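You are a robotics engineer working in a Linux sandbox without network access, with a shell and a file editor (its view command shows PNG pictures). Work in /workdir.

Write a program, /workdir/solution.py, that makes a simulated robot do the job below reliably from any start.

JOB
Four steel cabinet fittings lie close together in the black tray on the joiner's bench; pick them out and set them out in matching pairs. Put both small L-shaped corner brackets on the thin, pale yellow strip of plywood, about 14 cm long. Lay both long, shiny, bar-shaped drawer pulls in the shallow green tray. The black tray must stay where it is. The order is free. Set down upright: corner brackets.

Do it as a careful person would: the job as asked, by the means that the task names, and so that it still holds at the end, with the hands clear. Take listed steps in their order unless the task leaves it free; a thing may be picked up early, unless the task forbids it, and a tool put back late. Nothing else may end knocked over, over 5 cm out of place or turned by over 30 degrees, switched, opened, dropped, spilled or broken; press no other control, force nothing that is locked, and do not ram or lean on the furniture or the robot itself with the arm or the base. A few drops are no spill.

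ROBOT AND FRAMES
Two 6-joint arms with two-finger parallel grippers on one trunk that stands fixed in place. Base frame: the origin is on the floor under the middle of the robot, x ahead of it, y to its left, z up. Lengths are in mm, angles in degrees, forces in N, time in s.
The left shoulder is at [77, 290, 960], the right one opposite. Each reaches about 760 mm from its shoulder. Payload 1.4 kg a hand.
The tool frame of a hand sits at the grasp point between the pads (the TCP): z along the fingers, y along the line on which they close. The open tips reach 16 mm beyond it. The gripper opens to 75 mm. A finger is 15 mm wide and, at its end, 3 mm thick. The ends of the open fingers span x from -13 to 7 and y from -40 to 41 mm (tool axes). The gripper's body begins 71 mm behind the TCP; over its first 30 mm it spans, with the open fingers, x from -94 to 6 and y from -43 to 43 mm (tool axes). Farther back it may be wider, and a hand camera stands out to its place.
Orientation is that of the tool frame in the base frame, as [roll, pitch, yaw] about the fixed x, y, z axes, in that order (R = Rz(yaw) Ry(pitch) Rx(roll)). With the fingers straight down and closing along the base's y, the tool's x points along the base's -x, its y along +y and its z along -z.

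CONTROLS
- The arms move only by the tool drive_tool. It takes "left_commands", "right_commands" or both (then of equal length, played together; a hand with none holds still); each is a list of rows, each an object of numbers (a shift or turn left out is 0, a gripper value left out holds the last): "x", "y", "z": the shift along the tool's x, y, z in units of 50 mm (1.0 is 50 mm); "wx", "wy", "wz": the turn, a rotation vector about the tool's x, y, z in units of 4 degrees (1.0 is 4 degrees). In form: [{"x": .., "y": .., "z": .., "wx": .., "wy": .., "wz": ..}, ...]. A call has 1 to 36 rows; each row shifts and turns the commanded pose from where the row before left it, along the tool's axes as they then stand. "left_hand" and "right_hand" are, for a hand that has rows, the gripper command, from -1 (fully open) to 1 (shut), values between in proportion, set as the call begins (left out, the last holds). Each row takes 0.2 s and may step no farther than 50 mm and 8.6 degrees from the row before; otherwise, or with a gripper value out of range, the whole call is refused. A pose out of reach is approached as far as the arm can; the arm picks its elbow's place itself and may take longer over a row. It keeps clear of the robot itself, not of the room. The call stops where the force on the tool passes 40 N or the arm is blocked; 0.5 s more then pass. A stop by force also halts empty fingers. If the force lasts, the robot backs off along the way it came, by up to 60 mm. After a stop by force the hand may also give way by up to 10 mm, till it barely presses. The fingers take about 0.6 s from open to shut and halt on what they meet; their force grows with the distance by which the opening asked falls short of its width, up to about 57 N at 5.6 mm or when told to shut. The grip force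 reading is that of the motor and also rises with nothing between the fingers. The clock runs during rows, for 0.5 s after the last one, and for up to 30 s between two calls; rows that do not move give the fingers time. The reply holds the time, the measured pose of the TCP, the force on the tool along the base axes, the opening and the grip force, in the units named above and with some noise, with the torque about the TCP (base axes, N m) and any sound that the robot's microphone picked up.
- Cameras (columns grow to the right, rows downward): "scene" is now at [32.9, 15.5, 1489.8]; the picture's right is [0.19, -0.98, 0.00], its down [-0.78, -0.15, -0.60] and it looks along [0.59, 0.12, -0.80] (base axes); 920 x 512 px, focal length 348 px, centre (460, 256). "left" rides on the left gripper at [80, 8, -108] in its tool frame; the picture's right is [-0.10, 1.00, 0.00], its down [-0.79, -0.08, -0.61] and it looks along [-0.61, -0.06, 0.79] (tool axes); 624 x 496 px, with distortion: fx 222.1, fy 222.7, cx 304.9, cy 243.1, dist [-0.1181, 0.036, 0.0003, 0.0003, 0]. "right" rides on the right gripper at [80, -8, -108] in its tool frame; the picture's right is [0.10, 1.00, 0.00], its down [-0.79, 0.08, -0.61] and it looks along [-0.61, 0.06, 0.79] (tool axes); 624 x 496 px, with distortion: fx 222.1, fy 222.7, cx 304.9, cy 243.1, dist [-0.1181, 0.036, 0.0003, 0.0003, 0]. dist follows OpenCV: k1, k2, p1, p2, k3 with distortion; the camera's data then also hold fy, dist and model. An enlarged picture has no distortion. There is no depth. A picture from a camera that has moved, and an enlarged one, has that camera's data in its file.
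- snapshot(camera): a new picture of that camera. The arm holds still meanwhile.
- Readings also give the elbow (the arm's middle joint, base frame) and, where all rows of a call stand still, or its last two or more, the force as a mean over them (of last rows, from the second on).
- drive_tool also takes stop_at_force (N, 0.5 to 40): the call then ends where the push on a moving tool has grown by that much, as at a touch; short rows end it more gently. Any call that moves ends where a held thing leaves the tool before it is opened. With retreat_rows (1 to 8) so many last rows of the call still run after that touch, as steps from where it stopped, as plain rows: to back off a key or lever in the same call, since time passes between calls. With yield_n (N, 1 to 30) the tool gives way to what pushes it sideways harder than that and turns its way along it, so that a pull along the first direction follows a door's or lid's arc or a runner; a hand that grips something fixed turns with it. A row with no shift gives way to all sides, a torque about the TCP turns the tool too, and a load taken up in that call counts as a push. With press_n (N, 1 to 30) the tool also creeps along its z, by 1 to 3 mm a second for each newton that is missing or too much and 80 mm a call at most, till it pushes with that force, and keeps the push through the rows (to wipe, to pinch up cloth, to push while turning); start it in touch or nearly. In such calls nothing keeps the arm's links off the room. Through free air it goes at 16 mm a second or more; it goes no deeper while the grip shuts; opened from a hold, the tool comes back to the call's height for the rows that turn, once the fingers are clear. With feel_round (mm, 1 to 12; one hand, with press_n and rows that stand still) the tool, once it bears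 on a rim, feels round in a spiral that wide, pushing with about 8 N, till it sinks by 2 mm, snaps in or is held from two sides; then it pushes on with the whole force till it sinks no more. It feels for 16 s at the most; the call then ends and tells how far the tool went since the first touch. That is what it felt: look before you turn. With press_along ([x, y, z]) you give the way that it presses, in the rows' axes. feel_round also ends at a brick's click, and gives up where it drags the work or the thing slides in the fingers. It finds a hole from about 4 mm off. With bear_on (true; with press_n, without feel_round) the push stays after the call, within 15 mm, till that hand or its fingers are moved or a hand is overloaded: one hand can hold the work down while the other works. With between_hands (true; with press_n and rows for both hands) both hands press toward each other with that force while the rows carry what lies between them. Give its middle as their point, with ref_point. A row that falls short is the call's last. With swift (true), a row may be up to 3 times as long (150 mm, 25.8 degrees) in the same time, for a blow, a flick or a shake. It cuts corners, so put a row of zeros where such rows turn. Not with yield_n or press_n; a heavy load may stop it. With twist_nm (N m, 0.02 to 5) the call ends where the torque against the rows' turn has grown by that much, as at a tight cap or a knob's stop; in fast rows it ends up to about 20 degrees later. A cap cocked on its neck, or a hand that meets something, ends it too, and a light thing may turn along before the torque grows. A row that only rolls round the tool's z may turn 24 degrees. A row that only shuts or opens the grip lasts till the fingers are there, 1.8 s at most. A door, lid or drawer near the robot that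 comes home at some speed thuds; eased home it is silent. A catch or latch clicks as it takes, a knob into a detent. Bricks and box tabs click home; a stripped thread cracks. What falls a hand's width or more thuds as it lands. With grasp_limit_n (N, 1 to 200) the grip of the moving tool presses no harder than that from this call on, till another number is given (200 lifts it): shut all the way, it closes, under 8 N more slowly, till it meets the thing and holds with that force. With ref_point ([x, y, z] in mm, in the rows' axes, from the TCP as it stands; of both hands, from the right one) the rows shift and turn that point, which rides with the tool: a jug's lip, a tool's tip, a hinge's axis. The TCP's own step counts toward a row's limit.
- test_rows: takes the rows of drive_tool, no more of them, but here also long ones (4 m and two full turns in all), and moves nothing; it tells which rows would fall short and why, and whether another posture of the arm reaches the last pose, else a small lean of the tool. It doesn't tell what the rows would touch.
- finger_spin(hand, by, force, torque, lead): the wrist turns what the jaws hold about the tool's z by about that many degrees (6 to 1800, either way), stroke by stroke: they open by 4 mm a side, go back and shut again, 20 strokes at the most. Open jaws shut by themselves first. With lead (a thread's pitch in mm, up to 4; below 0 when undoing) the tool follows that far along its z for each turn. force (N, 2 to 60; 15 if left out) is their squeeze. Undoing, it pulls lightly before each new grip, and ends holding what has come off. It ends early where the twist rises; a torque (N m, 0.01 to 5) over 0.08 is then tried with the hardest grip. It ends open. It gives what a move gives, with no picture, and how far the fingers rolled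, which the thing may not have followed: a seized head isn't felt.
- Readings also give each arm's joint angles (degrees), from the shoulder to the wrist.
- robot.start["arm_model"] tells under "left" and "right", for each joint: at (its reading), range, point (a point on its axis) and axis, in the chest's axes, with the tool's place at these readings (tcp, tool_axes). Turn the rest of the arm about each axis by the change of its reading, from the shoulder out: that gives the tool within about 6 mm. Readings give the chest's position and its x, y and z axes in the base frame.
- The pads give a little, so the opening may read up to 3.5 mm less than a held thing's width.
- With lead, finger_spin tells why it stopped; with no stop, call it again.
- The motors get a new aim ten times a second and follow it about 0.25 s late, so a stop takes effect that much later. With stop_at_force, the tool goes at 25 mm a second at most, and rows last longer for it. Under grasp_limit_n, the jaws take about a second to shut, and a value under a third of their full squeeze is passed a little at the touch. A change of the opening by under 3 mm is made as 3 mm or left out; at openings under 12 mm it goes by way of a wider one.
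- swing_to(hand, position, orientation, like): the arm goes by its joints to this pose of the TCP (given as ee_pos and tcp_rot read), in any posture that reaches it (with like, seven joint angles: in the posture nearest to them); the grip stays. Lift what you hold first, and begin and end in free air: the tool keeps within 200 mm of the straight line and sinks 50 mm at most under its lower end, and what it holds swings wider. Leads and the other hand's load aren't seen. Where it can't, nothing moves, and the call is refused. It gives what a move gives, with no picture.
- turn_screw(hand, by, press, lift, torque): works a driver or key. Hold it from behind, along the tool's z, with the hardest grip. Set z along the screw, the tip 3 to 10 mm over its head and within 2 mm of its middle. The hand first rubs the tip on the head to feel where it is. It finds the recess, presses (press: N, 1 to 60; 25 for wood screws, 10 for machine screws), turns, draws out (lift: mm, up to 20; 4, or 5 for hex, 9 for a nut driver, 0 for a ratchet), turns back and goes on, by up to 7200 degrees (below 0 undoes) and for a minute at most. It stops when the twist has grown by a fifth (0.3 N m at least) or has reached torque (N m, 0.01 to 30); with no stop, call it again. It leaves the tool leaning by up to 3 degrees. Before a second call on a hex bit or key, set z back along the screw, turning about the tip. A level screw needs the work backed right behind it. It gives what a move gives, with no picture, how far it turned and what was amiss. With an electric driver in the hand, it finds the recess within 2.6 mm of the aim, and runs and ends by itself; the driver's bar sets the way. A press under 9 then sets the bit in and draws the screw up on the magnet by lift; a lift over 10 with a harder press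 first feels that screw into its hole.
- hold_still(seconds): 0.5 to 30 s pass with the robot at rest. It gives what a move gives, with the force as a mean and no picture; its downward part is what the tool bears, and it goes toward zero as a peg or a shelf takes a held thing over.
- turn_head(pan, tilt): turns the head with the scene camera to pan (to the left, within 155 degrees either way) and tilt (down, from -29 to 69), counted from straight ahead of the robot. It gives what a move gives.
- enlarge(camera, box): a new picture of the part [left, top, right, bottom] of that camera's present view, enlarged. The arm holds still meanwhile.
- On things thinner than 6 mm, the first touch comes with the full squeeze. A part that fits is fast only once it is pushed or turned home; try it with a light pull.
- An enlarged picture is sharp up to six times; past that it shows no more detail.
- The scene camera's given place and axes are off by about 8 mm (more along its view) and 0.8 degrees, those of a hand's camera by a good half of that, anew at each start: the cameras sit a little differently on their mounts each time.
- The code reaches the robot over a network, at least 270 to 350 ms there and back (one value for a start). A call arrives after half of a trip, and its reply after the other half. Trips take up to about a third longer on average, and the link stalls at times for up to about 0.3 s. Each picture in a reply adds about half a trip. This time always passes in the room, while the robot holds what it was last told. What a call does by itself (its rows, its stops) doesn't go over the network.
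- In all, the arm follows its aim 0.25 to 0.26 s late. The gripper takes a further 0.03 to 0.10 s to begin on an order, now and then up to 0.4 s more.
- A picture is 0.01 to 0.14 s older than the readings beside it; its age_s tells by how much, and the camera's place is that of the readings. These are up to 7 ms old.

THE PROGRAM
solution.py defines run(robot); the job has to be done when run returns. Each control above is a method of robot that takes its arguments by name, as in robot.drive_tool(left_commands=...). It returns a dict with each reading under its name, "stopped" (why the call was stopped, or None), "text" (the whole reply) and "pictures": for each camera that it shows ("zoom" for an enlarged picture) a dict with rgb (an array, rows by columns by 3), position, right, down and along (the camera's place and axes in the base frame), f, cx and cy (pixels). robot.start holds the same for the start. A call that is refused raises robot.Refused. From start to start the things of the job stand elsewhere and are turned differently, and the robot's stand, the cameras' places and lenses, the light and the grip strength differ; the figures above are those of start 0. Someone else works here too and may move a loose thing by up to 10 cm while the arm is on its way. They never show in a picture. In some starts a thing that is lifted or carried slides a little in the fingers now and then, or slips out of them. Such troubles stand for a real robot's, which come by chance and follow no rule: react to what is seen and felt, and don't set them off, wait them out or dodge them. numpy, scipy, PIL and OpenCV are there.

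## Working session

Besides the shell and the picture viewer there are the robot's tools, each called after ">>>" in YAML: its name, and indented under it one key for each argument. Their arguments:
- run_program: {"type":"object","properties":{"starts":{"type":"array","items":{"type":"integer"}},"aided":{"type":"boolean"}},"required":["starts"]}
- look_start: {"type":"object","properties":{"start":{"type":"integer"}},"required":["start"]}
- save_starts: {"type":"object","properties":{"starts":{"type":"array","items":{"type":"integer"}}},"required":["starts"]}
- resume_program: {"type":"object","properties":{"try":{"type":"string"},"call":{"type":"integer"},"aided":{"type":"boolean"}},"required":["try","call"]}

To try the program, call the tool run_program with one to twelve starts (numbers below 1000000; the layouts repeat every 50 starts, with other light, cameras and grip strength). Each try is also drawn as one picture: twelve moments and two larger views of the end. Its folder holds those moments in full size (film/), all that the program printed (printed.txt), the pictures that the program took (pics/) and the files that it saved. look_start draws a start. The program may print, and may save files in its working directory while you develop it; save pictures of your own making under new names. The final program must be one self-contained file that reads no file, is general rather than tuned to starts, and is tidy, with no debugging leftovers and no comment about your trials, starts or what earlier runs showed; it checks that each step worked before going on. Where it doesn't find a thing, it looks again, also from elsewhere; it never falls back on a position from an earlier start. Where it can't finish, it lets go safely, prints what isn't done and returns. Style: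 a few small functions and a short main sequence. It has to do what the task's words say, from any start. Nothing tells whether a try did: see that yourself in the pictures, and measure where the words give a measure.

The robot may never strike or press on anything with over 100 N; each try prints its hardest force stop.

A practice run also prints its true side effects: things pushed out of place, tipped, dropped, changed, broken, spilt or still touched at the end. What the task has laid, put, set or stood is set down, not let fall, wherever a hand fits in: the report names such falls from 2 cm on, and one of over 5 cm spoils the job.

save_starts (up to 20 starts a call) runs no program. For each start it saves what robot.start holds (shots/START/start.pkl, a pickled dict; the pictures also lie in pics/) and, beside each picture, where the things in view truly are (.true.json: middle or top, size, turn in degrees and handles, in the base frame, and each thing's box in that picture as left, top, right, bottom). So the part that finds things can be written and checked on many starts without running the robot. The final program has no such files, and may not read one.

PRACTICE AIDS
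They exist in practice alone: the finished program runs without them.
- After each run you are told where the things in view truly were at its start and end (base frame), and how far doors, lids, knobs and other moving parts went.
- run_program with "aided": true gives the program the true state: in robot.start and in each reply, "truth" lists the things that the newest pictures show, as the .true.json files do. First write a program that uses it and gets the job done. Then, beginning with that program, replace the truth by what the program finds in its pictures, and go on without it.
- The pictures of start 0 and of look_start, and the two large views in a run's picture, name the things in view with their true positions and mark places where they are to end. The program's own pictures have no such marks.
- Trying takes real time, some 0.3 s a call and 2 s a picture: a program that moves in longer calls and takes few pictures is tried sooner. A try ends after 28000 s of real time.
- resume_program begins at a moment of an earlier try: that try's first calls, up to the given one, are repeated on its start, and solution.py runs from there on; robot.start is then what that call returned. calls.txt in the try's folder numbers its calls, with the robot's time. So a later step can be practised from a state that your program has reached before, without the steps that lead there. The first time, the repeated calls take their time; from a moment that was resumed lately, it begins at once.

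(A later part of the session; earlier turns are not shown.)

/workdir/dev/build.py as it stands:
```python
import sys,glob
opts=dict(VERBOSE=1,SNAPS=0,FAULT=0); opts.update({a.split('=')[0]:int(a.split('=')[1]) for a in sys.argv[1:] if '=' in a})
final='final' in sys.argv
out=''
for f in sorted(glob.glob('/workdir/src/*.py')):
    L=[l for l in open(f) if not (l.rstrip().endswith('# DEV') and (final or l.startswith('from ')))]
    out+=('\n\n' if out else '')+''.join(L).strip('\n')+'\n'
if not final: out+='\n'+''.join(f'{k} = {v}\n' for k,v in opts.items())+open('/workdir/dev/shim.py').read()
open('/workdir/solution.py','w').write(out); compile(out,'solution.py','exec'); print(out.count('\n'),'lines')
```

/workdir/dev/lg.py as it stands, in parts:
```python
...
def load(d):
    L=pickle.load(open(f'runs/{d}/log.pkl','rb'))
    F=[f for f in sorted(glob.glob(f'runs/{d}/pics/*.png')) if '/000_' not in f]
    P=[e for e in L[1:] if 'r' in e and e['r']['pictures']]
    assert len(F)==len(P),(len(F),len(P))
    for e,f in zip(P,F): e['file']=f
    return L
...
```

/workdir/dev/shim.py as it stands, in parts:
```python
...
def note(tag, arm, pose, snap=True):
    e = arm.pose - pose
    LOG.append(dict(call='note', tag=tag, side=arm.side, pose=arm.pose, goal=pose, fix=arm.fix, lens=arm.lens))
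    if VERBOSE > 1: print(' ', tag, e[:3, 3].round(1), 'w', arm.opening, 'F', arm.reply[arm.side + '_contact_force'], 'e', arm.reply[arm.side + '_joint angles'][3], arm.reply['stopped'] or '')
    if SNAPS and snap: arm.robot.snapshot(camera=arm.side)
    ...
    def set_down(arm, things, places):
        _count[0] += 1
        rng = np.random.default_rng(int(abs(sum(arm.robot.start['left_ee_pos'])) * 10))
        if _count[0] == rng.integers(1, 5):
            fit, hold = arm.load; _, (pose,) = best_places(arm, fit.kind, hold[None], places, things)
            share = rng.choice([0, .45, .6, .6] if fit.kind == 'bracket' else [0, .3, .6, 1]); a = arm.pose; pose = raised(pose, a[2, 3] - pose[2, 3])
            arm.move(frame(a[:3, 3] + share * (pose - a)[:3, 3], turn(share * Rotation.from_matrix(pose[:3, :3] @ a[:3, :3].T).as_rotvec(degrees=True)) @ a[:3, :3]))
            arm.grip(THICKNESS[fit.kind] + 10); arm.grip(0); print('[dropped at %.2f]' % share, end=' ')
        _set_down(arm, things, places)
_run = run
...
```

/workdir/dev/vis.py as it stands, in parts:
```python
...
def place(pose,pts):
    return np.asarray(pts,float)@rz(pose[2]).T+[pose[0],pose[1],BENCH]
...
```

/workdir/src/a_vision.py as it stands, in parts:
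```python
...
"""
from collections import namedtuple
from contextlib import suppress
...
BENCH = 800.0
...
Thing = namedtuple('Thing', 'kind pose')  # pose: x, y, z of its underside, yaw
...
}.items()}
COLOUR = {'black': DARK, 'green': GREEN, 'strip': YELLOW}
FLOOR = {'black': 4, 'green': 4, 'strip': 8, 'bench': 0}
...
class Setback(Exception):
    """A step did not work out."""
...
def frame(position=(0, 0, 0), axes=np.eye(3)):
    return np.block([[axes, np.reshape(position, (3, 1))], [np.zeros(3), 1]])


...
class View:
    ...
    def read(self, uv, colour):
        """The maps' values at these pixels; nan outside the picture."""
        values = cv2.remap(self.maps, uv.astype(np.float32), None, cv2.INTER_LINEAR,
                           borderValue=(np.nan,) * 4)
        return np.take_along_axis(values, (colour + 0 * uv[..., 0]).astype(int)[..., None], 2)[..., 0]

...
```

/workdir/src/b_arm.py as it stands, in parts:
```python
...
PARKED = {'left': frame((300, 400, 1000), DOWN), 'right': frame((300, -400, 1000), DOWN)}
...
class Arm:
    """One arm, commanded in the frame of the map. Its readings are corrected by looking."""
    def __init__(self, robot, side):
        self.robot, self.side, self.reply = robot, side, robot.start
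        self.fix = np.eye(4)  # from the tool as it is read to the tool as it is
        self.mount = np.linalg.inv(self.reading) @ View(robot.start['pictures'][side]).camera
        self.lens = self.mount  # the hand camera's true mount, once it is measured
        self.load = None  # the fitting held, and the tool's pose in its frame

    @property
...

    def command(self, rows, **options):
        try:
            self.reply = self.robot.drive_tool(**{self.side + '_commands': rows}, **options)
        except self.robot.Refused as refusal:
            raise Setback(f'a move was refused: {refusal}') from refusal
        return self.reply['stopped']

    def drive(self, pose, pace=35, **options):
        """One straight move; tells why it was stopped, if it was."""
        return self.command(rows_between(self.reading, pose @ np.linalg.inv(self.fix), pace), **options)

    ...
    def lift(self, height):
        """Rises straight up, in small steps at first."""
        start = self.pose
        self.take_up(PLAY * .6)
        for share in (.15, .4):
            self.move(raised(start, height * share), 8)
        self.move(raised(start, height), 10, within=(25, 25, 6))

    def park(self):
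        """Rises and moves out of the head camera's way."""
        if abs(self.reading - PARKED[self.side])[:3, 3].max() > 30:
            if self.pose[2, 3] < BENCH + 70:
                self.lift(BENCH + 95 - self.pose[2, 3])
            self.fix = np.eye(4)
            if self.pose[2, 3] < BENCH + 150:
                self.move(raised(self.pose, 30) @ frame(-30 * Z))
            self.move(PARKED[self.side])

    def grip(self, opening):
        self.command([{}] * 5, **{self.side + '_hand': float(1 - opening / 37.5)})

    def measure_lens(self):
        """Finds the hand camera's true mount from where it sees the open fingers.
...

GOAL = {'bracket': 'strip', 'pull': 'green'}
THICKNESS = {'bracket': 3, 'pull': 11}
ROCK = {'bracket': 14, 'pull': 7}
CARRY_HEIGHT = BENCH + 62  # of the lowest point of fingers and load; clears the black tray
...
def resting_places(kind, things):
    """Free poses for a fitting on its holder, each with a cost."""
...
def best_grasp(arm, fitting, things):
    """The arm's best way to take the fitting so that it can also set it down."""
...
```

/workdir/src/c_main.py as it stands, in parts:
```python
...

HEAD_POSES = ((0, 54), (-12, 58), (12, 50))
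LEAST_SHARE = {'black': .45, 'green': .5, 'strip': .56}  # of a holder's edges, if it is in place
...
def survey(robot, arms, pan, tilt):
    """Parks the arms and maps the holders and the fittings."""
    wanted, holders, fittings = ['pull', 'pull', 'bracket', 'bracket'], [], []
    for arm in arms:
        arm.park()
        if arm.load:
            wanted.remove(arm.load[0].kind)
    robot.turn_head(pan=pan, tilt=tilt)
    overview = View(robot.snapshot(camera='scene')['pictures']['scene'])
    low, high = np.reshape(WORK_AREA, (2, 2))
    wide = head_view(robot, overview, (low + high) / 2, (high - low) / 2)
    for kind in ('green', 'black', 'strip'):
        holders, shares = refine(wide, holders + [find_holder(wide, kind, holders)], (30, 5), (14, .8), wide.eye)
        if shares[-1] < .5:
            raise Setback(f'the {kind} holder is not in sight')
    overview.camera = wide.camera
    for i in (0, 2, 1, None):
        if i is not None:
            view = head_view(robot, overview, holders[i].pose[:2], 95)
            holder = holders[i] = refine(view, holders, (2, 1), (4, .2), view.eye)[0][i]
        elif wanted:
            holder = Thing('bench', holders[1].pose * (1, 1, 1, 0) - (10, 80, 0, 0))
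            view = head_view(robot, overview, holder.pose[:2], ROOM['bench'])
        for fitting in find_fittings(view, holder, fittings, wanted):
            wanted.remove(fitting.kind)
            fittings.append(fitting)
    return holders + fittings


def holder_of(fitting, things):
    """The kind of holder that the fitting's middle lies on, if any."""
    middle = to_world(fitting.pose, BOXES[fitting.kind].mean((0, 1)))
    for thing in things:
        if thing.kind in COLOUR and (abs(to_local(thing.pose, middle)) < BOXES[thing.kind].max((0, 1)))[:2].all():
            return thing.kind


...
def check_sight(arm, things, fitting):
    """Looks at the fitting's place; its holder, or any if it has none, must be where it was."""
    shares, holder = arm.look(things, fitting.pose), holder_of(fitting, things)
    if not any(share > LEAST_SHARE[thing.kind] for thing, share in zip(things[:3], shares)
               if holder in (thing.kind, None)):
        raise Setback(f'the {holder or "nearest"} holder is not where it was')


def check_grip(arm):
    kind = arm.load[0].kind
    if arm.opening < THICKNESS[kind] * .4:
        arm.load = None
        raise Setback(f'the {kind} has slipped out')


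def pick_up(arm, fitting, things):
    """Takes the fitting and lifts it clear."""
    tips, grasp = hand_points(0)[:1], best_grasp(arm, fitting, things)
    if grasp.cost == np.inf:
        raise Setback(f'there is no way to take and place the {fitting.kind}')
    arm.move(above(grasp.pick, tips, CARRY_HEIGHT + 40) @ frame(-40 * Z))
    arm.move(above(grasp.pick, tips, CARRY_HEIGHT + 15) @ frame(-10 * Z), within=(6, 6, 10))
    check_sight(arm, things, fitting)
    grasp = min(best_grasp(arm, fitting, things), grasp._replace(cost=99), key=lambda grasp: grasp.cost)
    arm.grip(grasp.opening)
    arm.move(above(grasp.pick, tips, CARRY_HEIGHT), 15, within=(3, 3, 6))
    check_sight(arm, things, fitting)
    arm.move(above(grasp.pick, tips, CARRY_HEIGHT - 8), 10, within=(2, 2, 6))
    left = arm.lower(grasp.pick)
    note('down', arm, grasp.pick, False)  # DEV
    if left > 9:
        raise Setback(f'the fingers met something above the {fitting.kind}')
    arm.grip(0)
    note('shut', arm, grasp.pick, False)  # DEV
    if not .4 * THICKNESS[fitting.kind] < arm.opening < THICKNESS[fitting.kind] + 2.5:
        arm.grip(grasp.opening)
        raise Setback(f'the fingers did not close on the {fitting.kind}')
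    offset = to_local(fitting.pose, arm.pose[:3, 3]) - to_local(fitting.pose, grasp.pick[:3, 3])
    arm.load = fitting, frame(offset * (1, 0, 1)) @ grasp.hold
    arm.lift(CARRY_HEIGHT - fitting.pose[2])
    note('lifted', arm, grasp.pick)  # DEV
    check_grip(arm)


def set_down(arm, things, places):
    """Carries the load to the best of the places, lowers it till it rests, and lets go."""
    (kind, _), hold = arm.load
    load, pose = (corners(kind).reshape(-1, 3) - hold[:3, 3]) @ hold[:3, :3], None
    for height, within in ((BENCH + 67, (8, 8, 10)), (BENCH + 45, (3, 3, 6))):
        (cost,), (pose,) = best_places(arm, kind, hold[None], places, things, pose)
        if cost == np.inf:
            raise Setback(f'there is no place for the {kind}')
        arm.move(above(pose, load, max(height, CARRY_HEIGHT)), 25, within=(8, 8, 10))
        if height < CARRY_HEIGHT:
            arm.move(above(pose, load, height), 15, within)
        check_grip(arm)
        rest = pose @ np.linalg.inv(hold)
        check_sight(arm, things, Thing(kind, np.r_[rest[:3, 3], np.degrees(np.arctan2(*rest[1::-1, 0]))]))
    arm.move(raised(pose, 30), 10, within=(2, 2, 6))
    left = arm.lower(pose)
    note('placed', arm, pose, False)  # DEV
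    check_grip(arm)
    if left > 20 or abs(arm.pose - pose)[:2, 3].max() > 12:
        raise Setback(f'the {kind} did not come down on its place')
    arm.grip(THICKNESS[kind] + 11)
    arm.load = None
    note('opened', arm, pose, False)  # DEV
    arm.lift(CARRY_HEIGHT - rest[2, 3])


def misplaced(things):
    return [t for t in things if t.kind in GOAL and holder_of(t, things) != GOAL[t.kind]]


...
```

View /workdir/runs/012_start733439/film.png

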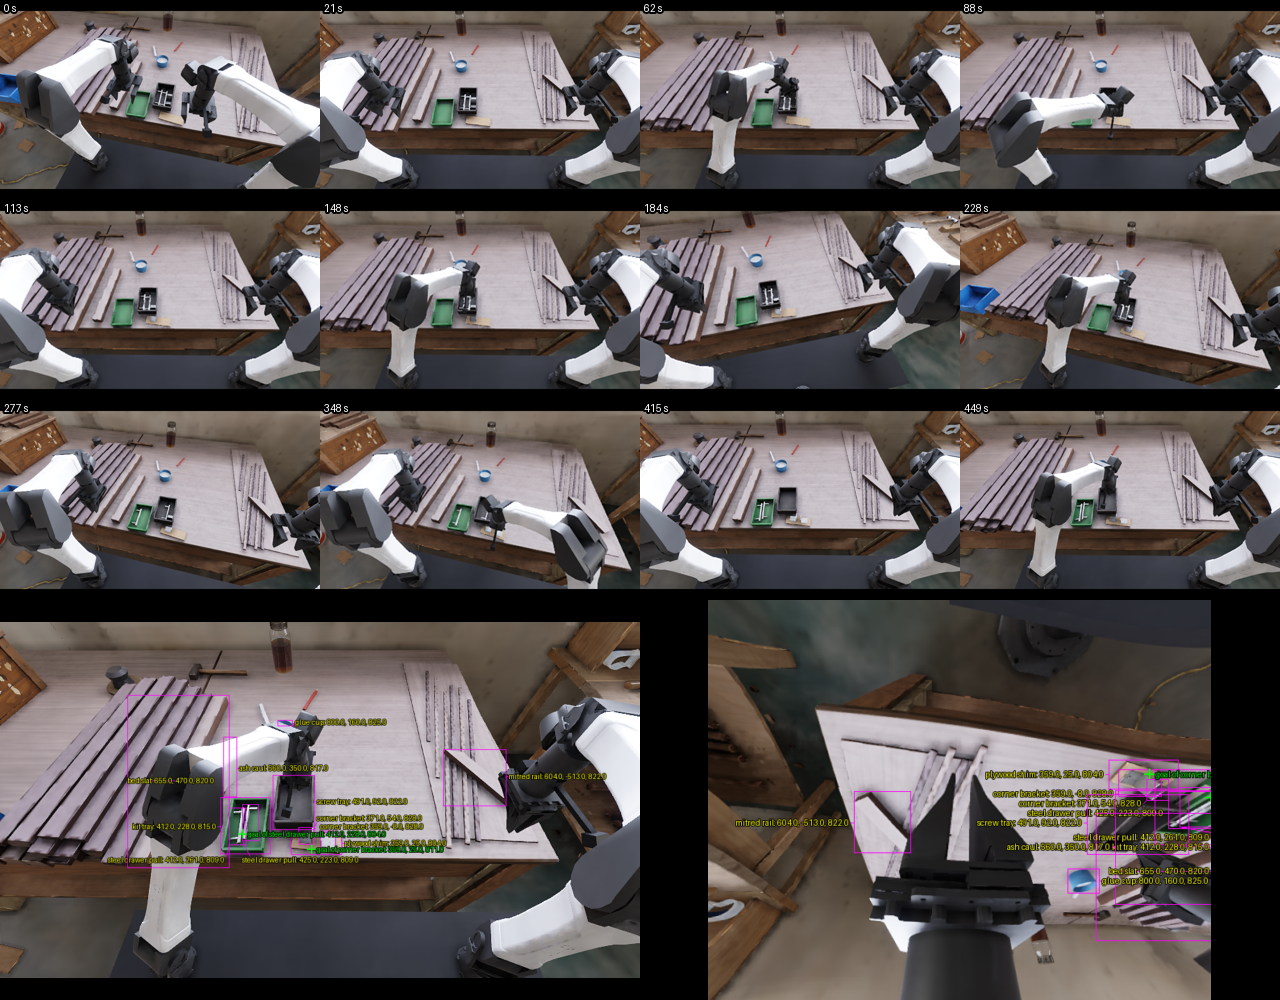

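```bash
cd /workdir && cp -r src src_v2 && python3 - <<'E'
import re
p='src/b_arm.py'; s=open(p).read()
s=s.replace('''            raise Setback(f'a move was refused: {refusal}') from refusal
        return self.reply['stopped']
''','''            raise Setback(f'a move was refused: {refusal}') from refusal
        if self.load and self.opening < .4 * THICKNESS[self.load.kind]:
            lost, self.load = self.load, None
            raise Setback(f'the {lost.kind} has slipped out')
        return self.reply['stopped']
''')
s=s.replace('''        self.load = None  # the fitting held, and the tool's pose in its frame
''','''        self.load = None  # the fitting held, as it lay before
        self.hold = None  # the tool's pose in that fitting's frame
''')
s=s.replace('''    def command(self, rows, **options):
''','''    def command(self, rows, **options):
        """Runs the rows and checks that the load is still held; tells why they were stopped."""
''')
s=s.replace('''GOAL = {'bracket': 'strip', 'pull': 'green'}
THICKNESS = {'bracket': 3, 'pull': 11}
''','')
open(p,'w').write(s)
p='src/a_vision.py'; s=open(p).read()
s=s.replace('''COLOUR = {''','''GOAL = {'bracket': 'strip', 'pull': 'green'}
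THICKNESS = {'bracket': 3, 'pull': 11}
COLOUR = {''',1)
open(p,'w').write(s)

p='src/c_main.py'; s=open(p).read()
s=s.replace("wanted.remove(arm.load[0].kind)","wanted.remove(arm.load.kind)")
s=s.replace('''def check_grip(arm):
    kind = arm.load[0].kind
    if arm.opening < THICKNESS[kind] * .4:
        arm.load = None
        raise Setback(f'the {kind} has slipped out')


''','')
s=s.replace("arm.load = fitting, frame(offset * (1, 0, 1)) @ grasp.hold","arm.load, arm.hold = fitting, frame(offset * (1, 0, 1)) @ grasp.hold")
s=re.sub(r" *check_grip\(arm\)\n","",s)
s=s.replace("(kind, _), hold = arm.load\n","kind, hold = arm.load.kind, arm.hold\n")
s=s.replace('''        rest = pose @ np.linalg.inv(hold)
        check_sight(arm, things, Thing(kind, np.r_[rest[:3, 3], np.degrees(np.arctan2(*rest[1::-1, 0]))]))
''','''        rest = pose @ np.linalg.inv(hold)
        fitting = Thing(kind, np.r_[rest[:3, 3], np.degrees(np.arctan2(*rest[1::-1, 0]))])
        check_sight(arm, things, fitting)
''')
s=s.replace('''    arm.grip(THICKNESS[kind] + 11)
    arm.load = None
    note('opened', arm, pose, False)  # DEV
    arm.lift(CARRY_HEIGHT - rest[2, 3])
''','''    arm.load = None
    arm.grip(THICKNESS[kind] + 11)
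    note('opened', arm, pose, False)  # DEV
    return fitting
''')
s=s[:s.index('def misplaced(things)')]+'''def unsettled(things, laid):
    """The fittings that are not in their place, or that got there without being set down."""
    rest = [thing for thing in things if thing.kind in GOAL]
    for kind, pose in laid:
        placed = [thing for thing in rest if thing.kind == kind and holder_of(thing, things) == GOAL[kind]]
        nearest = min(placed, key=lambda thing: np.hypot(*(thing.pose - pose)[:2]), default=None)
        rest = [thing for thing in rest if thing is not nearest]
    return rest


def unfinished(things, laid):
    """The kinds of the fittings that have not been both set down and seen in their place."""
    seen = Counter(thing.kind for thing in things)
    return Counter(FITTINGS) - (seen - Counter(thing.kind for thing in unsettled(things, laid)))


def move_one(arms, things, laid, tried):
    """Puts the fitting in hand, or else the easiest one that has been tried least, in its place."""
    def effort(job):
        arm, fitting = job
        again = sum(arm is other and np.allclose(fitting.pose[:2], pose[:2], atol=15) for other, pose in tried)
        return best_grasp(arm, fitting, things).cost + 8 * again

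    arm = next((arm for arm in arms if arm.load), None)
    if not arm:
        if not unsettled(things, laid):
            raise Setback('not all fittings are in sight')
        arm, fitting = min(product(arms, unsettled(things, laid)), key=effort)
        print(arm.side[0], fitting.kind, len(things) - 3, end='; ')  # DEV
        tried.append((arm, fitting.pose))
        pick_up(arm, fitting, things)
        things = [t for t in things if t is not fitting]
    laid.append(set_down(arm, things, list(resting_places(arm.load.kind, things))))


def run(robot):
    arms, things, laid, tried, setbacks = [Arm(robot, side) for side in PARKED], [], [], [], 0
    for arm in arms:
        with suppress(Setback):
            arm.measure_lens()
    while setbacks < 9 and len(tried) < 16:
        try:
            things = survey(robot, arms, *HEAD_POSES[setbacks % len(HEAD_POSES)])
            if not unfinished(things, laid):
                print('done')  # DEV
                return
            move_one(arms, things, laid, tried)
        except Setback as setback:
            print(f'Setback: {setback}.')
            setbacks += 1
    for arm in arms:
        with suppress(Setback):
            if arm.load:
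                set_down(arm, things, [(0, arm.load.pose)])
        with suppress(Setback):
            arm.park()
    print('Not set down in its place:', ', '.join(unfinished(things, laid).elements()))
'''
s=s.replace("wanted, holders, fittings = ['pull', 'pull', 'bracket', 'bracket'], [], []","wanted, holders, fittings = list(FITTINGS), [], []")
s=s.replace("HEAD_POSES = (","FITTINGS = ('pull', 'pull', 'bracket', 'bracket')\nHEAD_POSES = (")
open(p,'w').write(s)
p='src/a_vision.py'; s=open(p).read()
s=s.replace("from collections import namedtuple","from collections import Counter, namedtuple")
open(p,'w').write(s)
p='src/b_arm.py'; s=open(p).read()
s=s.replace('''            if self.pose[2, 3] < BENCH + 70:
                self.lift(BENCH + 95 - self.pose[2, 3])
''','''            if self.pose[2, 3] < BENCH + 75:
                self.lift(BENCH + 90 - self.pose[2, 3])
''')
open(p,'w').write(s)
p='dev/shim.py'; s=open(p).read()
s=s.replace("fit, hold = arm.load;","fit, hold = arm.load, arm.hold;").replace("arm.grip(THICKNESS[fit.kind] + 10); arm.grip(0); print('[dropped at %.2f]' % share, end=' ')","print('[dropped at %.2f]' % share, end=' '); arm.grip(THICKNESS[fit.kind] + 10); arm.grip(0)").replace("        _set_down(arm, things, places)","        return _set_down(arm, things, places)")
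open(p,'w').write(s)
E
sed -n 85,125p src/c_main.py; python3 dev/build.py VERBOSE=1 FAULT=0; python3 -c "
import random; random.seed(5); print([random.randrange(1000,1000000) for _ in range(60)])"
```

```text
    arm.move(above(grasp.pick, tips, CARRY_HEIGHT - 8), 10, within=(2, 2, 6))
    left = arm.lower(grasp.pick)
    note('down', arm, grasp.pick, False)  # DEV
    if left > 9:
        raise Setback(f'the fingers met something above the {fitting.kind}')
    arm.grip(0)
    note('shut', arm, grasp.pick, False)  # DEV
    if not .4 * THICKNESS[fitting.kind] < arm.opening < THICKNESS[fitting.kind] + 2.5:
        arm.grip(grasp.opening)
        raise Setback(f'the fingers did not close on the {fitting.kind}')
    offset = to_local(fitting.pose, arm.pose[:3, 3]) - to_local(fitting.pose, grasp.pick[:3, 3])
    arm.load, arm.hold = fitting, frame(offset * (1, 0, 1)) @ grasp.hold
    arm.lift(CARRY_HEIGHT - fitting.pose[2])
    note('lifted', arm, grasp.pick)  # DEV


def set_down(arm, things, places):
    """Carries the load to the best of the places, lowers it till it rests, and lets go."""
    kind, hold = arm.load.kind, arm.hold
    load, pose = (corners(kind).reshape(-1, 3) - hold[:3, 3]) @ hold[:3, :3], None
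    for height, within in ((BENCH + 67, (8, 8, 10)), (BENCH + 45, (3, 3, 6))):
        (cost,), (pose,) = best_places(arm, kind, hold[None], places, things, pose)
        if cost == np.inf:
            raise Setback(f'there is no place for the {kind}')
        arm.move(above(pose, load, max(height, CARRY_HEIGHT)), 25, within=(8, 8, 10))
        if height < CARRY_HEIGHT:
            arm.move(above(pose, load, height), 15, within)
        rest = pose @ np.linalg.inv(hold)
        fitting = Thing(kind, np.r_[rest[:3, 3], np.degrees(np.arctan2(*rest[1::-1, 0]))])
        check_sight(arm, things, fitting)
    arm.move(raised(pose, 30), 10, within=(2, 2, 6))
    left = arm.lower(pose)
    note('placed', arm, pose, False)  # DEV
    if left > 20 or abs(arm.pose - pose)[:2, 3].max() > 12:
        raise Setback(f'the {kind} did not come down on its place')
    arm.load = None
    arm.grip(THICKNESS[kind] + 11)
    note('opened', arm, pose, False)  # DEV
    return fitting


968 lines
[654159, 268853, 778820, 376951, 834820, 724985, 989230, 883388, 776839, 684704, 968127, 556787, 31414, 882168, 489240, 814651, 990181, 262150, 681499, 55372, 945662, 165470, 119705, 390853, 492854, 911631, 259550, 400253, 571174, 107927, 602820, 262442, 14751, 767701, 228257, 428977, 294058, 191920, 961857, 910596, 803921, 409354, 168357, 799936, 836869, 76425, 146508, 648942, 648445, 467444, 133853, 139664, 2861, 914734, 6571, 220630, 812171, 226948, 174913, 915785]
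```

>>> run_program:
  starts: [654159,268853,778820,376951,834820,724985,989230,883388,776839,684704,968127,733439]
  aided: true

```text
start 654159: the program ran to its end; ended at 358 s after 181 calls; force stops 0; side effects: none; picture: runs/013_start654159/film.png
truly, at the start (base frame, mm): corner bracket middle [496.0, 7.0, 824.0], turned 0.0 degrees; plywood shim middle [561.0, -199.0, 804.0], turned -94.0 degrees; corner bracket middle [556.0, 7.0, 824.0], turned 0.0 degrees; steel drawer pull middle [530.0, 40.0, 809.0], turned 0.0 degrees; kit tray top [540.0, 170.0, 804.0], turned 0.0 degrees; steel drawer pull middle [535.0, 74.0, 809.0], turned 0.0 degrees; kit tray middle [540.0, 170.0, 815.0], turned 0.0 degrees; screw tray middle [540.0, 40.0, 822.0], turned 0.0 degrees; ash caul middle [610.0, 300.0, 817.0], turned -5.0 degrees
truly, at the end (base frame, mm): corner bracket middle [558.0, -232.0, 828.0], turned -94.0 degrees; plywood shim middle [561.0, -199.0, 804.0], turned -94.0 degrees; corner bracket middle [564.0, -167.0, 828.0], turned -94.0 degrees; steel drawer pull middle [544.0, 198.0, 809.0], turned 0.0 degrees; kit tray top [540.0, 170.0, 804.0], turned 0.0 degrees; steel drawer pull middle [543.0, 155.0, 809.0], turned 1.0 degrees; ash caul middle [610.0, 300.0, 817.0], turned -5.0 degrees; kit tray middle [540.0, 170.0, 815.0], turned 0.0 degrees; mitred rail middle [654.0, -563.0, 822.0], turned 33.0 degrees; bed slat middle [694.0, 470.0, 848.0], turned -4.0 degrees; bed slat middle [705.0, 420.0, 820.0], turned -4.0 degrees
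r bracket 4; l pull 4; l pull 4; r bracket 4; done
cpu 113 s

start 268853: the program ran to its end; ended at 369 s after 185 calls; force stops 0; side effects: none; picture: runs/013_start268853/film.png
truly, at the start (base frame, mm): corner bracket middle [496.0, 7.0, 824.0], turned 0.0 degrees; plywood shim middle [446.0, -83.0, 804.0], turned -176.0 degrees; corner bracket middle [556.0, 7.0, 824.0], turned 0.0 degrees; steel drawer pull middle [530.0, 40.0, 809.0], turned 0.0 degrees; kit tray top [499.0, 173.0, 804.0], turned -177.0 degrees; steel drawer pull middle [535.0, 74.0, 809.0], turned 0.0 degrees; kit tray middle [499.0, 173.0, 815.0], turned -177.0 degrees; screw tray middle [540.0, 40.0, 822.0], turned 0.0 degrees; ash caul middle [610.0, 300.0, 817.0], turned -5.0 degrees
truly, at the end (base frame, mm): corner bracket middle [479.0, -83.0, 828.0], turned 4.0 degrees; plywood shim middle [446.0, -83.0, 804.0], turned -176.0 degrees; corner bracket middle [415.0, -83.0, 828.0], turned 5.0 degrees; steel drawer pull middle [501.0, 156.0, 809.0], turned 4.0 degrees; kit tray top [499.0, 173.0, 804.0], turned -177.0 degrees; steel drawer pull middle [498.0, 201.0, 809.0], turned 4.0 degrees; kit tray middle [499.0, 173.0, 815.0], turned -177.0 degrees; ash caul middle [610.0, 300.0, 817.0], turned -5.0 degrees; mitred rail middle [654.0, -563.0, 822.0], turned 33.0 degrees; bed slat middle [694.0, 470.0, 848.0], turned -4.0 degrees; bed slat middle [705.0, 420.0, 820.0], turned -4.0 degrees
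l pull 4; l bracket 4; l pull 4; l bracket 4; done
cpu 118 s

start 778820: the program ran to its end; ended at 798 s after 372 calls; force stops 0; side effects: bracket a tipped; picture: runs/013_start778820/film.png
truly, at the start (base frame, mm): corner bracket middle [446.0, 57.0, 824.0], turned 0.0 degrees; plywood shim middle [526.0, -136.0, 804.0], turned 61.0 degrees; corner bracket middle [506.0, 57.0, 824.0], turned 0.0 degrees; steel drawer pull middle [480.0, 90.0, 809.0], turned 0.0 degrees; kit tray top [490.0, 220.0, 804.0], turned 0.0 degrees; steel drawer pull middle [485.0, 124.0, 809.0], turned 0.0 degrees; kit tray middle [490.0, 220.0, 815.0], turned 0.0 degrees; screw tray middle [490.0, 90.0, 822.0], turned 0.0 degrees; ash caul middle [560.0, 350.0, 817.0], turned -5.0 degrees; bed slat middle [655.0, 470.0, 820.0], turned -4.0 degrees; bed slat middle [644.0, 520.0, 848.0], turned -4.0 degrees
truly, at the end (base frame, mm): corner bracket middle [513.0, -166.0, 828.0], turned -115.0 degrees; plywood shim middle [526.0, -136.0, 804.0], turned 61.0 degrees; corner bracket middle [513.0, -48.0, 820.0], turned -146.0 degrees; steel drawer pull middle [489.0, 250.0, 809.0], turned 0.0 degrees; kit tray top [490.0, 220.0, 804.0], turned 0.0 degrees; steel drawer pull middle [492.0, 207.0, 809.0], turned 0.0 degrees; ash caul middle [560.0, 350.0, 817.0], turned -5.0 degrees; kit tray middle [490.0, 220.0, 815.0], turned 0.0 degrees; mitred rail middle [604.0, -513.0, 822.0], turned 33.0 degrees; bed slat middle [644.0, 520.0, 848.0], turned -4.0 degrees; bed slat middle [655.0, 470.0, 820.0], turned -4.0 degrees; screw tray middle [491.0, 92.0, 822.0], turned 0.0 degrees; bed slat middle [657.0, 538.0, 820.0], turned -4.0 degrees; bed slat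 middle [670.0, 570.0, 864.0], turned -4.0 degrees
l bracket 4; Setback: the bracket has slipped out.
l pull 4; r bracket 4; Setback: the fingers did not close on the bracket.
r bracket 4; l pull 4; l bracket 4; Setback: the fingers did not close on the bracket.
r bracket 4; Setback: the fingers did not close on the bracket.
l bracket 4; Setback: the fingers did not close on the bracket.
r bracket 4; Setback: the fingers did not close on the bracket.
l bracket 4; Setback: the fingers did not close on the bracket.
r bracket 4; Setback: the fingers did not close on the bracket.
l bracket 4; Setback: the fingers did not close on the bracket.
Not set down in its place: bracket
cpu 278 s

start 376951: the program ran to its end; ended at 383 s after 186 calls; force stops 0; side effects: none; picture: runs/013_start376951/film.png
truly, at the start (base frame, mm): corner bracket middle [496.0, -43.0, 824.0], turned 0.0 degrees; plywood shim middle [520.0, -243.0, 804.0], turned -151.0 degrees; corner bracket middle [556.0, -43.0, 824.0], turned 0.0 degrees; steel drawer pull middle [530.0, -10.0, 809.0], turned 0.0 degrees; kit tray top [540.0, 120.0, 804.0], turned 0.0 degrees; steel drawer pull middle [535.0, 24.0, 809.0], turned 0.0 degrees; kit tray middle [540.0, 120.0, 815.0], turned 0.0 degrees; screw tray middle [540.0, -10.0, 822.0], turned 0.0 degrees; ash caul middle [610.0, 250.0, 817.0], turned -5.0 degrees
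truly, at the end (base frame, mm): corner bracket middle [490.0, -258.0, 828.0], turned -151.0 degrees; plywood shim middle [520.0, -243.0, 804.0], turned -150.0 degrees; corner bracket middle [547.0, -229.0, 828.0], turned -61.0 degrees; steel drawer pull middle [541.0, 103.0, 809.0], turned 1.0 degrees; kit tray top [540.0, 120.0, 804.0], turned 0.0 degrees; steel drawer pull middle [543.0, 147.0, 809.0], turned 1.0 degrees; ash caul middle [610.0, 250.0, 817.0], turned -5.0 degrees; kit tray middle [540.0, 120.0, 815.0], turned 0.0 degrees; bed slat middle [694.0, 420.0, 848.0], turned -4.0 degrees; mitred rail middle [654.0, -613.0, 822.0], turned 33.0 degrees; bed slat middle [705.0, 370.0, 820.0], turned -4.0 degrees; bed slat middle [707.0, 438.0, 820.0], turned -4.0 degrees; bed slat middle [720.0, 470.0, 864.0], turned -4.0 degrees
l pull 4; r bracket 4; r bracket 4; l pull 4; done
cpu 113 s

start 834820: the program ran to its end; ended at 362 s after 179 calls; force stops 0; side effects: none; picture: runs/013_start834820/film.png
truly, at the start (base frame, mm): corner bracket middle [446.0, 57.0, 824.0], turned 0.0 degrees; plywood shim middle [526.0, -136.0, 804.0], turned 61.0 degrees; corner bracket middle [506.0, 57.0, 824.0], turned 0.0 degrees; steel drawer pull middle [480.0, 90.0, 809.0], turned 0.0 degrees; kit tray top [490.0, 220.0, 804.0], turned 0.0 degrees; steel drawer pull middle [485.0, 124.0, 809.0], turned 0.0 degrees; kit tray middle [490.0, 220.0, 815.0], turned 0.0 degrees; screw tray middle [490.0, 90.0, 822.0], turned 0.0 degrees; ash caul middle [560.0, 350.0, 817.0], turned -5.0 degrees
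truly, at the end (base frame, mm): corner bracket middle [511.0, -167.0, 828.0], turned -120.0 degrees; plywood shim middle [526.0, -136.0, 804.0], turned 61.0 degrees; corner bracket middle [547.0, -112.0, 828.0], turned 55.0 degrees; steel drawer pull middle [491.0, 248.0, 809.0], turned -1.0 degrees; kit tray top [490.0, 220.0, 804.0], turned 0.0 degrees; steel drawer pull middle [489.0, 206.0, 809.0], turned 0.0 degrees; ash caul middle [560.0, 350.0, 817.0], turned -5.0 degrees; kit tray middle [490.0, 220.0, 815.0], turned 0.0 degrees; mitred rail middle [604.0, -513.0, 822.0], turned 33.0 degrees; bed slat middle [644.0, 520.0, 848.0], turned -4.0 degrees; bed slat middle [655.0, 470.0, 820.0], turned -4.0 degrees; screw tray middle [491.0, 94.0, 822.0], turned -1.0 degrees; bed slat middle [657.0, 538.0, 820.0], turned -4.0 degrees; bed slat middle [670.0, 570.0, 864.0], turned -4.0 degrees; bed slat middle [654.0, 638.0, 864.0], turned -4.0 degrees
l bracket 4; l pull 4; r bracket 4; l pull 4; done
cpu 116 s

start 724985: the program ran to its end; ended at 342 s after 172 calls; force stops 0; side effects: none; picture: runs/013_start724985/film.png
truly, at the start (base frame, mm): corner bracket middle [446.0, 7.0, 824.0], turned 0.0 degrees; plywood shim middle [494.0, -181.0, 804.0], turned -63.0 degrees; corner bracket middle [506.0, 7.0, 824.0], turned 0.0 degrees; steel drawer pull middle [480.0, 40.0, 809.0], turned 0.0 degrees; kit tray top [490.0, 170.0, 804.0], turned 0.0 degrees; steel drawer pull middle [485.0, 74.0, 809.0], turned 0.0 degrees; kit tray middle [490.0, 170.0, 815.0], turned 0.0 degrees; screw tray middle [490.0, 40.0, 822.0], turned 0.0 degrees; ash caul middle [560.0, 300.0, 817.0], turned -5.0 degrees
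truly, at the end (base frame, mm): corner bracket middle [508.0, -214.0, 828.0], turned -64.0 degrees; plywood shim middle [494.0, -181.0, 804.0], turned -63.0 degrees; corner bracket middle [481.0, -152.0, 828.0], turned -64.0 degrees; steel drawer pull middle [490.0, 196.0, 809.0], turned -1.0 degrees; kit tray top [490.0, 170.0, 804.0], turned 0.0 degrees; steel drawer pull middle [491.0, 155.0, 809.0], turned 0.0 degrees; ash caul middle [560.0, 300.0, 817.0], turned -5.0 degrees; kit tray middle [490.0, 170.0, 815.0], turned 0.0 degrees; mitred rail middle [604.0, -563.0, 822.0], turned 33.0 degrees; bed slat middle [644.0, 470.0, 848.0], turned -4.0 degrees; bed slat middle [655.0, 420.0, 820.0], turned -4.0 degrees; bed slat middle [657.0, 488.0, 820.0], turned -4.0 degrees; bed slat middle [670.0, 520.0, 864.0], turned -4.0 degrees; bed slat middle [654.0, 588.0, 864.0], turned -4.0 degrees; bed slat middle [644.0, 606.0, 848.0], turned -4.0 degrees; screw tray middle [490.0, 44.0, 822.0], turned 0.0 degrees
r bracket 4; l pull 4; r bracket 4; l pull 4; done
cpu 113 s

start 989230: the program ran to its end; ended at 365 s after 185 calls; force stops 0; side effects: none; picture: runs/013_start989230/film.png
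truly, at the start (base frame, mm): corner bracket middle [446.0, 7.0, 824.0], turned 0.0 degrees; plywood shim middle [495.0, -203.0, 804.0], turned 28.0 degrees; corner bracket middle [506.0, 7.0, 824.0], turned 0.0 degrees; steel drawer pull middle [480.0, 40.0, 809.0], turned 0.0 degrees; kit tray top [509.0, 178.0, 804.0], turned -2.0 degrees; steel drawer pull middle [485.0, 74.0, 809.0], turned 0.0 degrees; screw tray middle [490.0, 40.0, 822.0], turned 0.0 degrees; kit tray middle [509.0, 178.0, 815.0], turned -2.0 degrees; ash caul middle [560.0, 300.0, 817.0], turned -5.0 degrees
truly, at the end (base frame, mm): corner bracket middle [464.0, -212.0, 828.0], turned -152.0 degrees; plywood shim middle [495.0, -203.0, 804.0], turned 28.0 degrees; corner bracket middle [525.0, -189.0, 828.0], turned -62.0 degrees; steel drawer pull middle [511.0, 163.0, 809.0], turned -1.0 degrees; kit tray top [509.0, 178.0, 804.0], turned -1.0 degrees; steel drawer pull middle [512.0, 205.0, 809.0], turned -1.0 degrees; ash caul middle [560.0, 300.0, 817.0], turned -5.0 degrees; kit tray middle [509.0, 178.0, 815.0], turned -1.0 degrees; mitred rail middle [604.0, -563.0, 822.0], turned 33.0 degrees; bed slat middle [644.0, 470.0, 848.0], turned -4.0 degrees; bed slat middle [655.0, 420.0, 820.0], turned -4.0 degrees; bed slat middle [657.0, 488.0, 820.0], turned -4.0 degrees; bed slat middle [670.0, 520.0, 864.0], turned -4.0 degrees; bed slat middle [654.0, 588.0, 864.0], turned -4.0 degrees; bed slat middle [644.0, 606.0, 848.0], turned -4.0 degrees; bed slat middle [655.0, 638.0, 880.0], turned -4.0 degrees
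l pull 4; r bracket 4; r bracket 4; l pull 4; done
cpu 114 s

start 883388: the program ran to its end; ended at 359 s after 178 calls; force stops 0; side effects: none; picture: runs/013_start883388/film.png
truly, at the start (base frame, mm): corner bracket middle [496.0, -43.0, 824.0], turned 0.0 degrees; plywood shim middle [395.0, -108.0, 804.0], turned 105.0 degrees; corner bracket middle [556.0, -43.0, 824.0], turned 0.0 degrees; steel drawer pull middle [530.0, -10.0, 809.0], turned 0.0 degrees; kit tray top [495.0, 132.0, 804.0], turned 177.0 degrees; steel drawer pull middle [535.0, 24.0, 809.0], turned 0.0 degrees; kit tray middle [495.0, 132.0, 815.0], turned 177.0 degrees; screw tray middle [540.0, -10.0, 822.0], turned 0.0 degrees; ash caul middle [610.0, 250.0, 817.0], turned -5.0 degrees
truly, at the end (base frame, mm): corner bracket middle [388.0, -74.0, 828.0], turned -76.0 degrees; plywood shim middle [395.0, -108.0, 804.0], turned 105.0 degrees; corner bracket middle [408.0, -139.0, 828.0], turned -75.0 degrees; steel drawer pull middle [497.0, 158.0, 809.0], turned -3.0 degrees; kit tray top [495.0, 132.0, 804.0], turned 177.0 degrees; steel drawer pull middle [496.0, 116.0, 809.0], turned -3.0 degrees; kit tray middle [495.0, 132.0, 815.0], turned 177.0 degrees; ash caul middle [610.0, 250.0, 817.0], turned -5.0 degrees; bed slat middle [694.0, 420.0, 848.0], turned -4.0 degrees; bed slat middle [705.0, 370.0, 820.0], turned -4.0 degrees; mitred rail middle [654.0, -613.0, 822.0], turned 33.0 degrees; bed slat middle [720.0, 470.0, 864.0], turned -4.0 degrees; bed slat middle [707.0, 438.0, 820.0], turned -4.0 degrees; bed slat middle [704.0, 538.0, 864.0], turned -4.0 degrees
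r bracket 4; l pull 4; r bracket 4; l pull 4; done
cpu 118 s

start 776839: the program ran to its end; ended at 358 s after 176 calls; force stops 0; side effects: none; picture: runs/013_start776839/film.png
truly, at the start (base frame, mm): corner bracket middle [446.0, 57.0, 824.0], turned 0.0 degrees; plywood shim middle [359.0, 25.0, 804.0], turned -97.0 degrees; corner bracket middle [506.0, 57.0, 824.0], turned 0.0 degrees; steel drawer pull middle [480.0, 90.0, 809.0], turned 0.0 degrees; kit tray top [412.0, 229.0, 804.0], turned 1.0 degrees; steel drawer pull middle [485.0, 124.0, 809.0], turned 0.0 degrees; kit tray middle [412.0, 229.0, 815.0], turned 1.0 degrees; screw tray middle [490.0, 90.0, 822.0], turned 0.0 degrees; ash caul middle [560.0, 350.0, 817.0], turned -5.0 degrees; bed slat middle [655.0, 470.0, 820.0], turned -4.0 degrees
truly, at the end (base frame, mm): corner bracket middle [357.0, -9.0, 828.0], turned -97.0 degrees; plywood shim middle [359.0, 25.0, 804.0], turned -97.0 degrees; corner bracket middle [367.0, 53.0, 828.0], turned 85.0 degrees; steel drawer pull middle [410.0, 255.0, 809.0], turned 1.0 degrees; kit tray top [412.0, 229.0, 804.0], turned 1.0 degrees; steel drawer pull middle [413.0, 214.0, 809.0], turned 1.0 degrees; kit tray middle [412.0, 229.0, 815.0], turned 1.0 degrees; ash caul middle [560.0, 350.0, 817.0], turned -5.0 degrees; mitred rail middle [604.0, -513.0, 822.0], turned 33.0 degrees; bed slat middle [644.0, 520.0, 848.0], turned -4.0 degrees; bed slat middle [655.0, 470.0, 820.0], turned -4.0 degrees; screw tray middle [490.0, 92.0, 822.0], turned -1.0 degrees; bed slat middle [657.0, 538.0, 820.0], turned -4.0 degrees; bed slat middle [670.0, 570.0, 864.0], turned -4.0 degrees
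l bracket 4; l pull 4; r bracket 4; l pull 4; done
cpu 120 s

start 684704: the program ran to its end; ended at 369 s after 185 calls; force stops 0; side effects: none; picture: runs/013_start684704/film.png
truly, at the start (base frame, mm): corner bracket middle [446.0, 57.0, 824.0], turned 0.0 degrees; plywood shim middle [413.0, -72.0, 804.0], turned 159.0 degrees; corner bracket middle [506.0, 57.0, 824.0], turned 0.0 degrees; steel drawer pull middle [480.0, 90.0, 809.0], turned 0.0 degrees; kit tray top [494.0, 238.0, 804.0], turned 0.0 degrees; steel drawer pull middle [485.0, 124.0, 809.0], turned 0.0 degrees; screw tray middle [490.0, 90.0, 822.0], turned 0.0 degrees; kit tray middle [494.0, 238.0, 815.0], turned 0.0 degrees; ash caul middle [560.0, 350.0, 817.0], turned -5.0 degrees
truly, at the end (base frame, mm): corner bracket middle [383.0, -62.0, 828.0], turned -21.0 degrees; plywood shim middle [413.0, -72.0, 804.0], turned 159.0 degrees; corner bracket middle [444.0, -85.0, 828.0], turned -21.0 degrees; steel drawer pull middle [495.0, 265.0, 809.0], turned -1.0 degrees; kit tray top [494.0, 238.0, 804.0], turned 0.0 degrees; steel drawer pull middle [494.0, 222.0, 809.0], turned -1.0 degrees; kit tray middle [494.0, 238.0, 815.0], turned 0.0 degrees; ash caul middle [560.0, 350.0, 817.0], turned -5.0 degrees; mitred rail middle [604.0, -513.0, 822.0], turned 33.0 degrees; bed slat middle [644.0, 520.0, 848.0], turned -4.0 degrees; screw tray middle [490.0, 92.0, 822.0], turned -1.0 degrees; bed slat middle [655.0, 470.0, 820.0], turned -4.0 degrees; bed slat middle [657.0, 538.0, 820.0], turned -4.0 degrees; bed slat middle [670.0, 570.0, 864.0], turned -4.0 degrees
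r bracket 4; l pull 4; l bracket 4; l pull 4; done
cpu 115 s

start 968127: the program ran to its end; ended at 372 s after 180 calls; force stops 0; side effects: none; picture: runs/013_start968127/film.png
truly, at the start (base frame, mm): corner bracket middle [446.0, -43.0, 824.0], turned 0.0 degrees; plywood shim middle [449.0, -218.0, 804.0], turned -173.0 degrees; corner bracket middle [506.0, -43.0, 824.0], turned 0.0 degrees; steel drawer pull middle [480.0, -10.0, 809.0], turned 0.0 degrees; kit tray top [497.0, 117.0, 804.0], turned 178.0 degrees; steel drawer pull middle [485.0, 24.0, 809.0], turned 0.0 degrees; kit tray middle [497.0, 117.0, 815.0], turned 178.0 degrees; screw tray middle [490.0, -10.0, 822.0], turned 0.0 degrees; ash caul middle [560.0, 250.0, 817.0], turned -5.0 degrees
truly, at the end (base frame, mm): corner bracket middle [415.0, -223.0, 828.0], turned -83.0 degrees; plywood shim middle [449.0, -218.0, 804.0], turned -173.0 degrees; corner bracket middle [484.0, -213.0, 828.0], turned -83.0 degrees; steel drawer pull middle [498.0, 142.0, 809.0], turned -3.0 degrees; kit tray top [497.0, 117.0, 804.0], turned 178.0 degrees; steel drawer pull middle [499.0, 101.0, 809.0], turned -3.0 degrees; ash caul middle [560.0, 250.0, 817.0], turned -5.0 degrees; bed slat middle [644.0, 420.0, 848.0], turned -4.0 degrees; kit tray middle [497.0, 117.0, 815.0], turned 178.0 degrees; bed slat middle [655.0, 370.0, 820.0], turned -4.0 degrees; bed slat middle [670.0, 470.0, 864.0], turned -4.0 degrees; bed slat middle [657.0, 438.0, 820.0], turned -4.0 degrees; bed slat middle [654.0, 538.0, 864.0], turned -4.0 degrees; mitred rail middle [604.0, -613.0, 822.0], turned 33.0 degrees; bed slat middle [644.0, 556.0, 848.0], turned -4.0 degrees; bed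 slat middle [655.0, 588.0, 880.0], turned -4.0 degrees
r bracket 4; l pull 4; r bracket 4; l pull 4; done
cpu 115 s

start 733439: the program ran to its end; ended at 376 s after 181 calls; force stops 0; side effects: none; picture: runs/013_start733439/film.png
truly, at the start (base frame, mm): corner bracket middle [446.0, 57.0, 824.0], turned 0.0 degrees; plywood shim middle [359.0, 25.0, 804.0], turned -97.0 degrees; corner bracket middle [506.0, 57.0, 824.0], turned 0.0 degrees; steel drawer pull middle [480.0, 90.0, 809.0], turned 0.0 degrees; kit tray top [412.0, 229.0, 804.0], turned 1.0 degrees; steel drawer pull middle [485.0, 124.0, 809.0], turned 0.0 degrees; kit tray middle [412.0, 229.0, 815.0], turned 1.0 degrees; screw tray middle [490.0, 90.0, 822.0], turned 0.0 degrees; ash caul middle [560.0, 350.0, 817.0], turned -5.0 degrees; bed slat middle [655.0, 470.0, 820.0], turned -4.0 degrees
truly, at the end (base frame, mm): corner bracket middle [358.0, -7.0, 828.0], turned -96.0 degrees; plywood shim middle [359.0, 25.0, 804.0], turned -97.0 degrees; corner bracket middle [369.0, 54.0, 828.0], turned 85.0 degrees; steel drawer pull middle [414.0, 255.0, 809.0], turned 1.0 degrees; kit tray top [412.0, 229.0, 804.0], turned 1.0 degrees; steel drawer pull middle [414.0, 214.0, 809.0], turned 1.0 degrees; kit tray middle [412.0, 229.0, 815.0], turned 1.0 degrees; ash caul middle [560.0, 350.0, 817.0], turned -5.0 degrees; mitred rail middle [604.0, -513.0, 822.0], turned 33.0 degrees; bed slat middle [644.0, 520.0, 848.0], turned -4.0 degrees; screw tray middle [490.0, 93.0, 822.0], turned 0.0 degrees; bed slat middle [655.0, 470.0, 820.0], turned -4.0 degrees; bed slat middle [657.0, 538.0, 820.0], turned -4.0 degrees; bed slat middle [670.0, 570.0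, 864.0], turned -4.0 degrees
l bracket 4; l pull 4; r bracket 4; l pull 4; done
cpu 116 s
```

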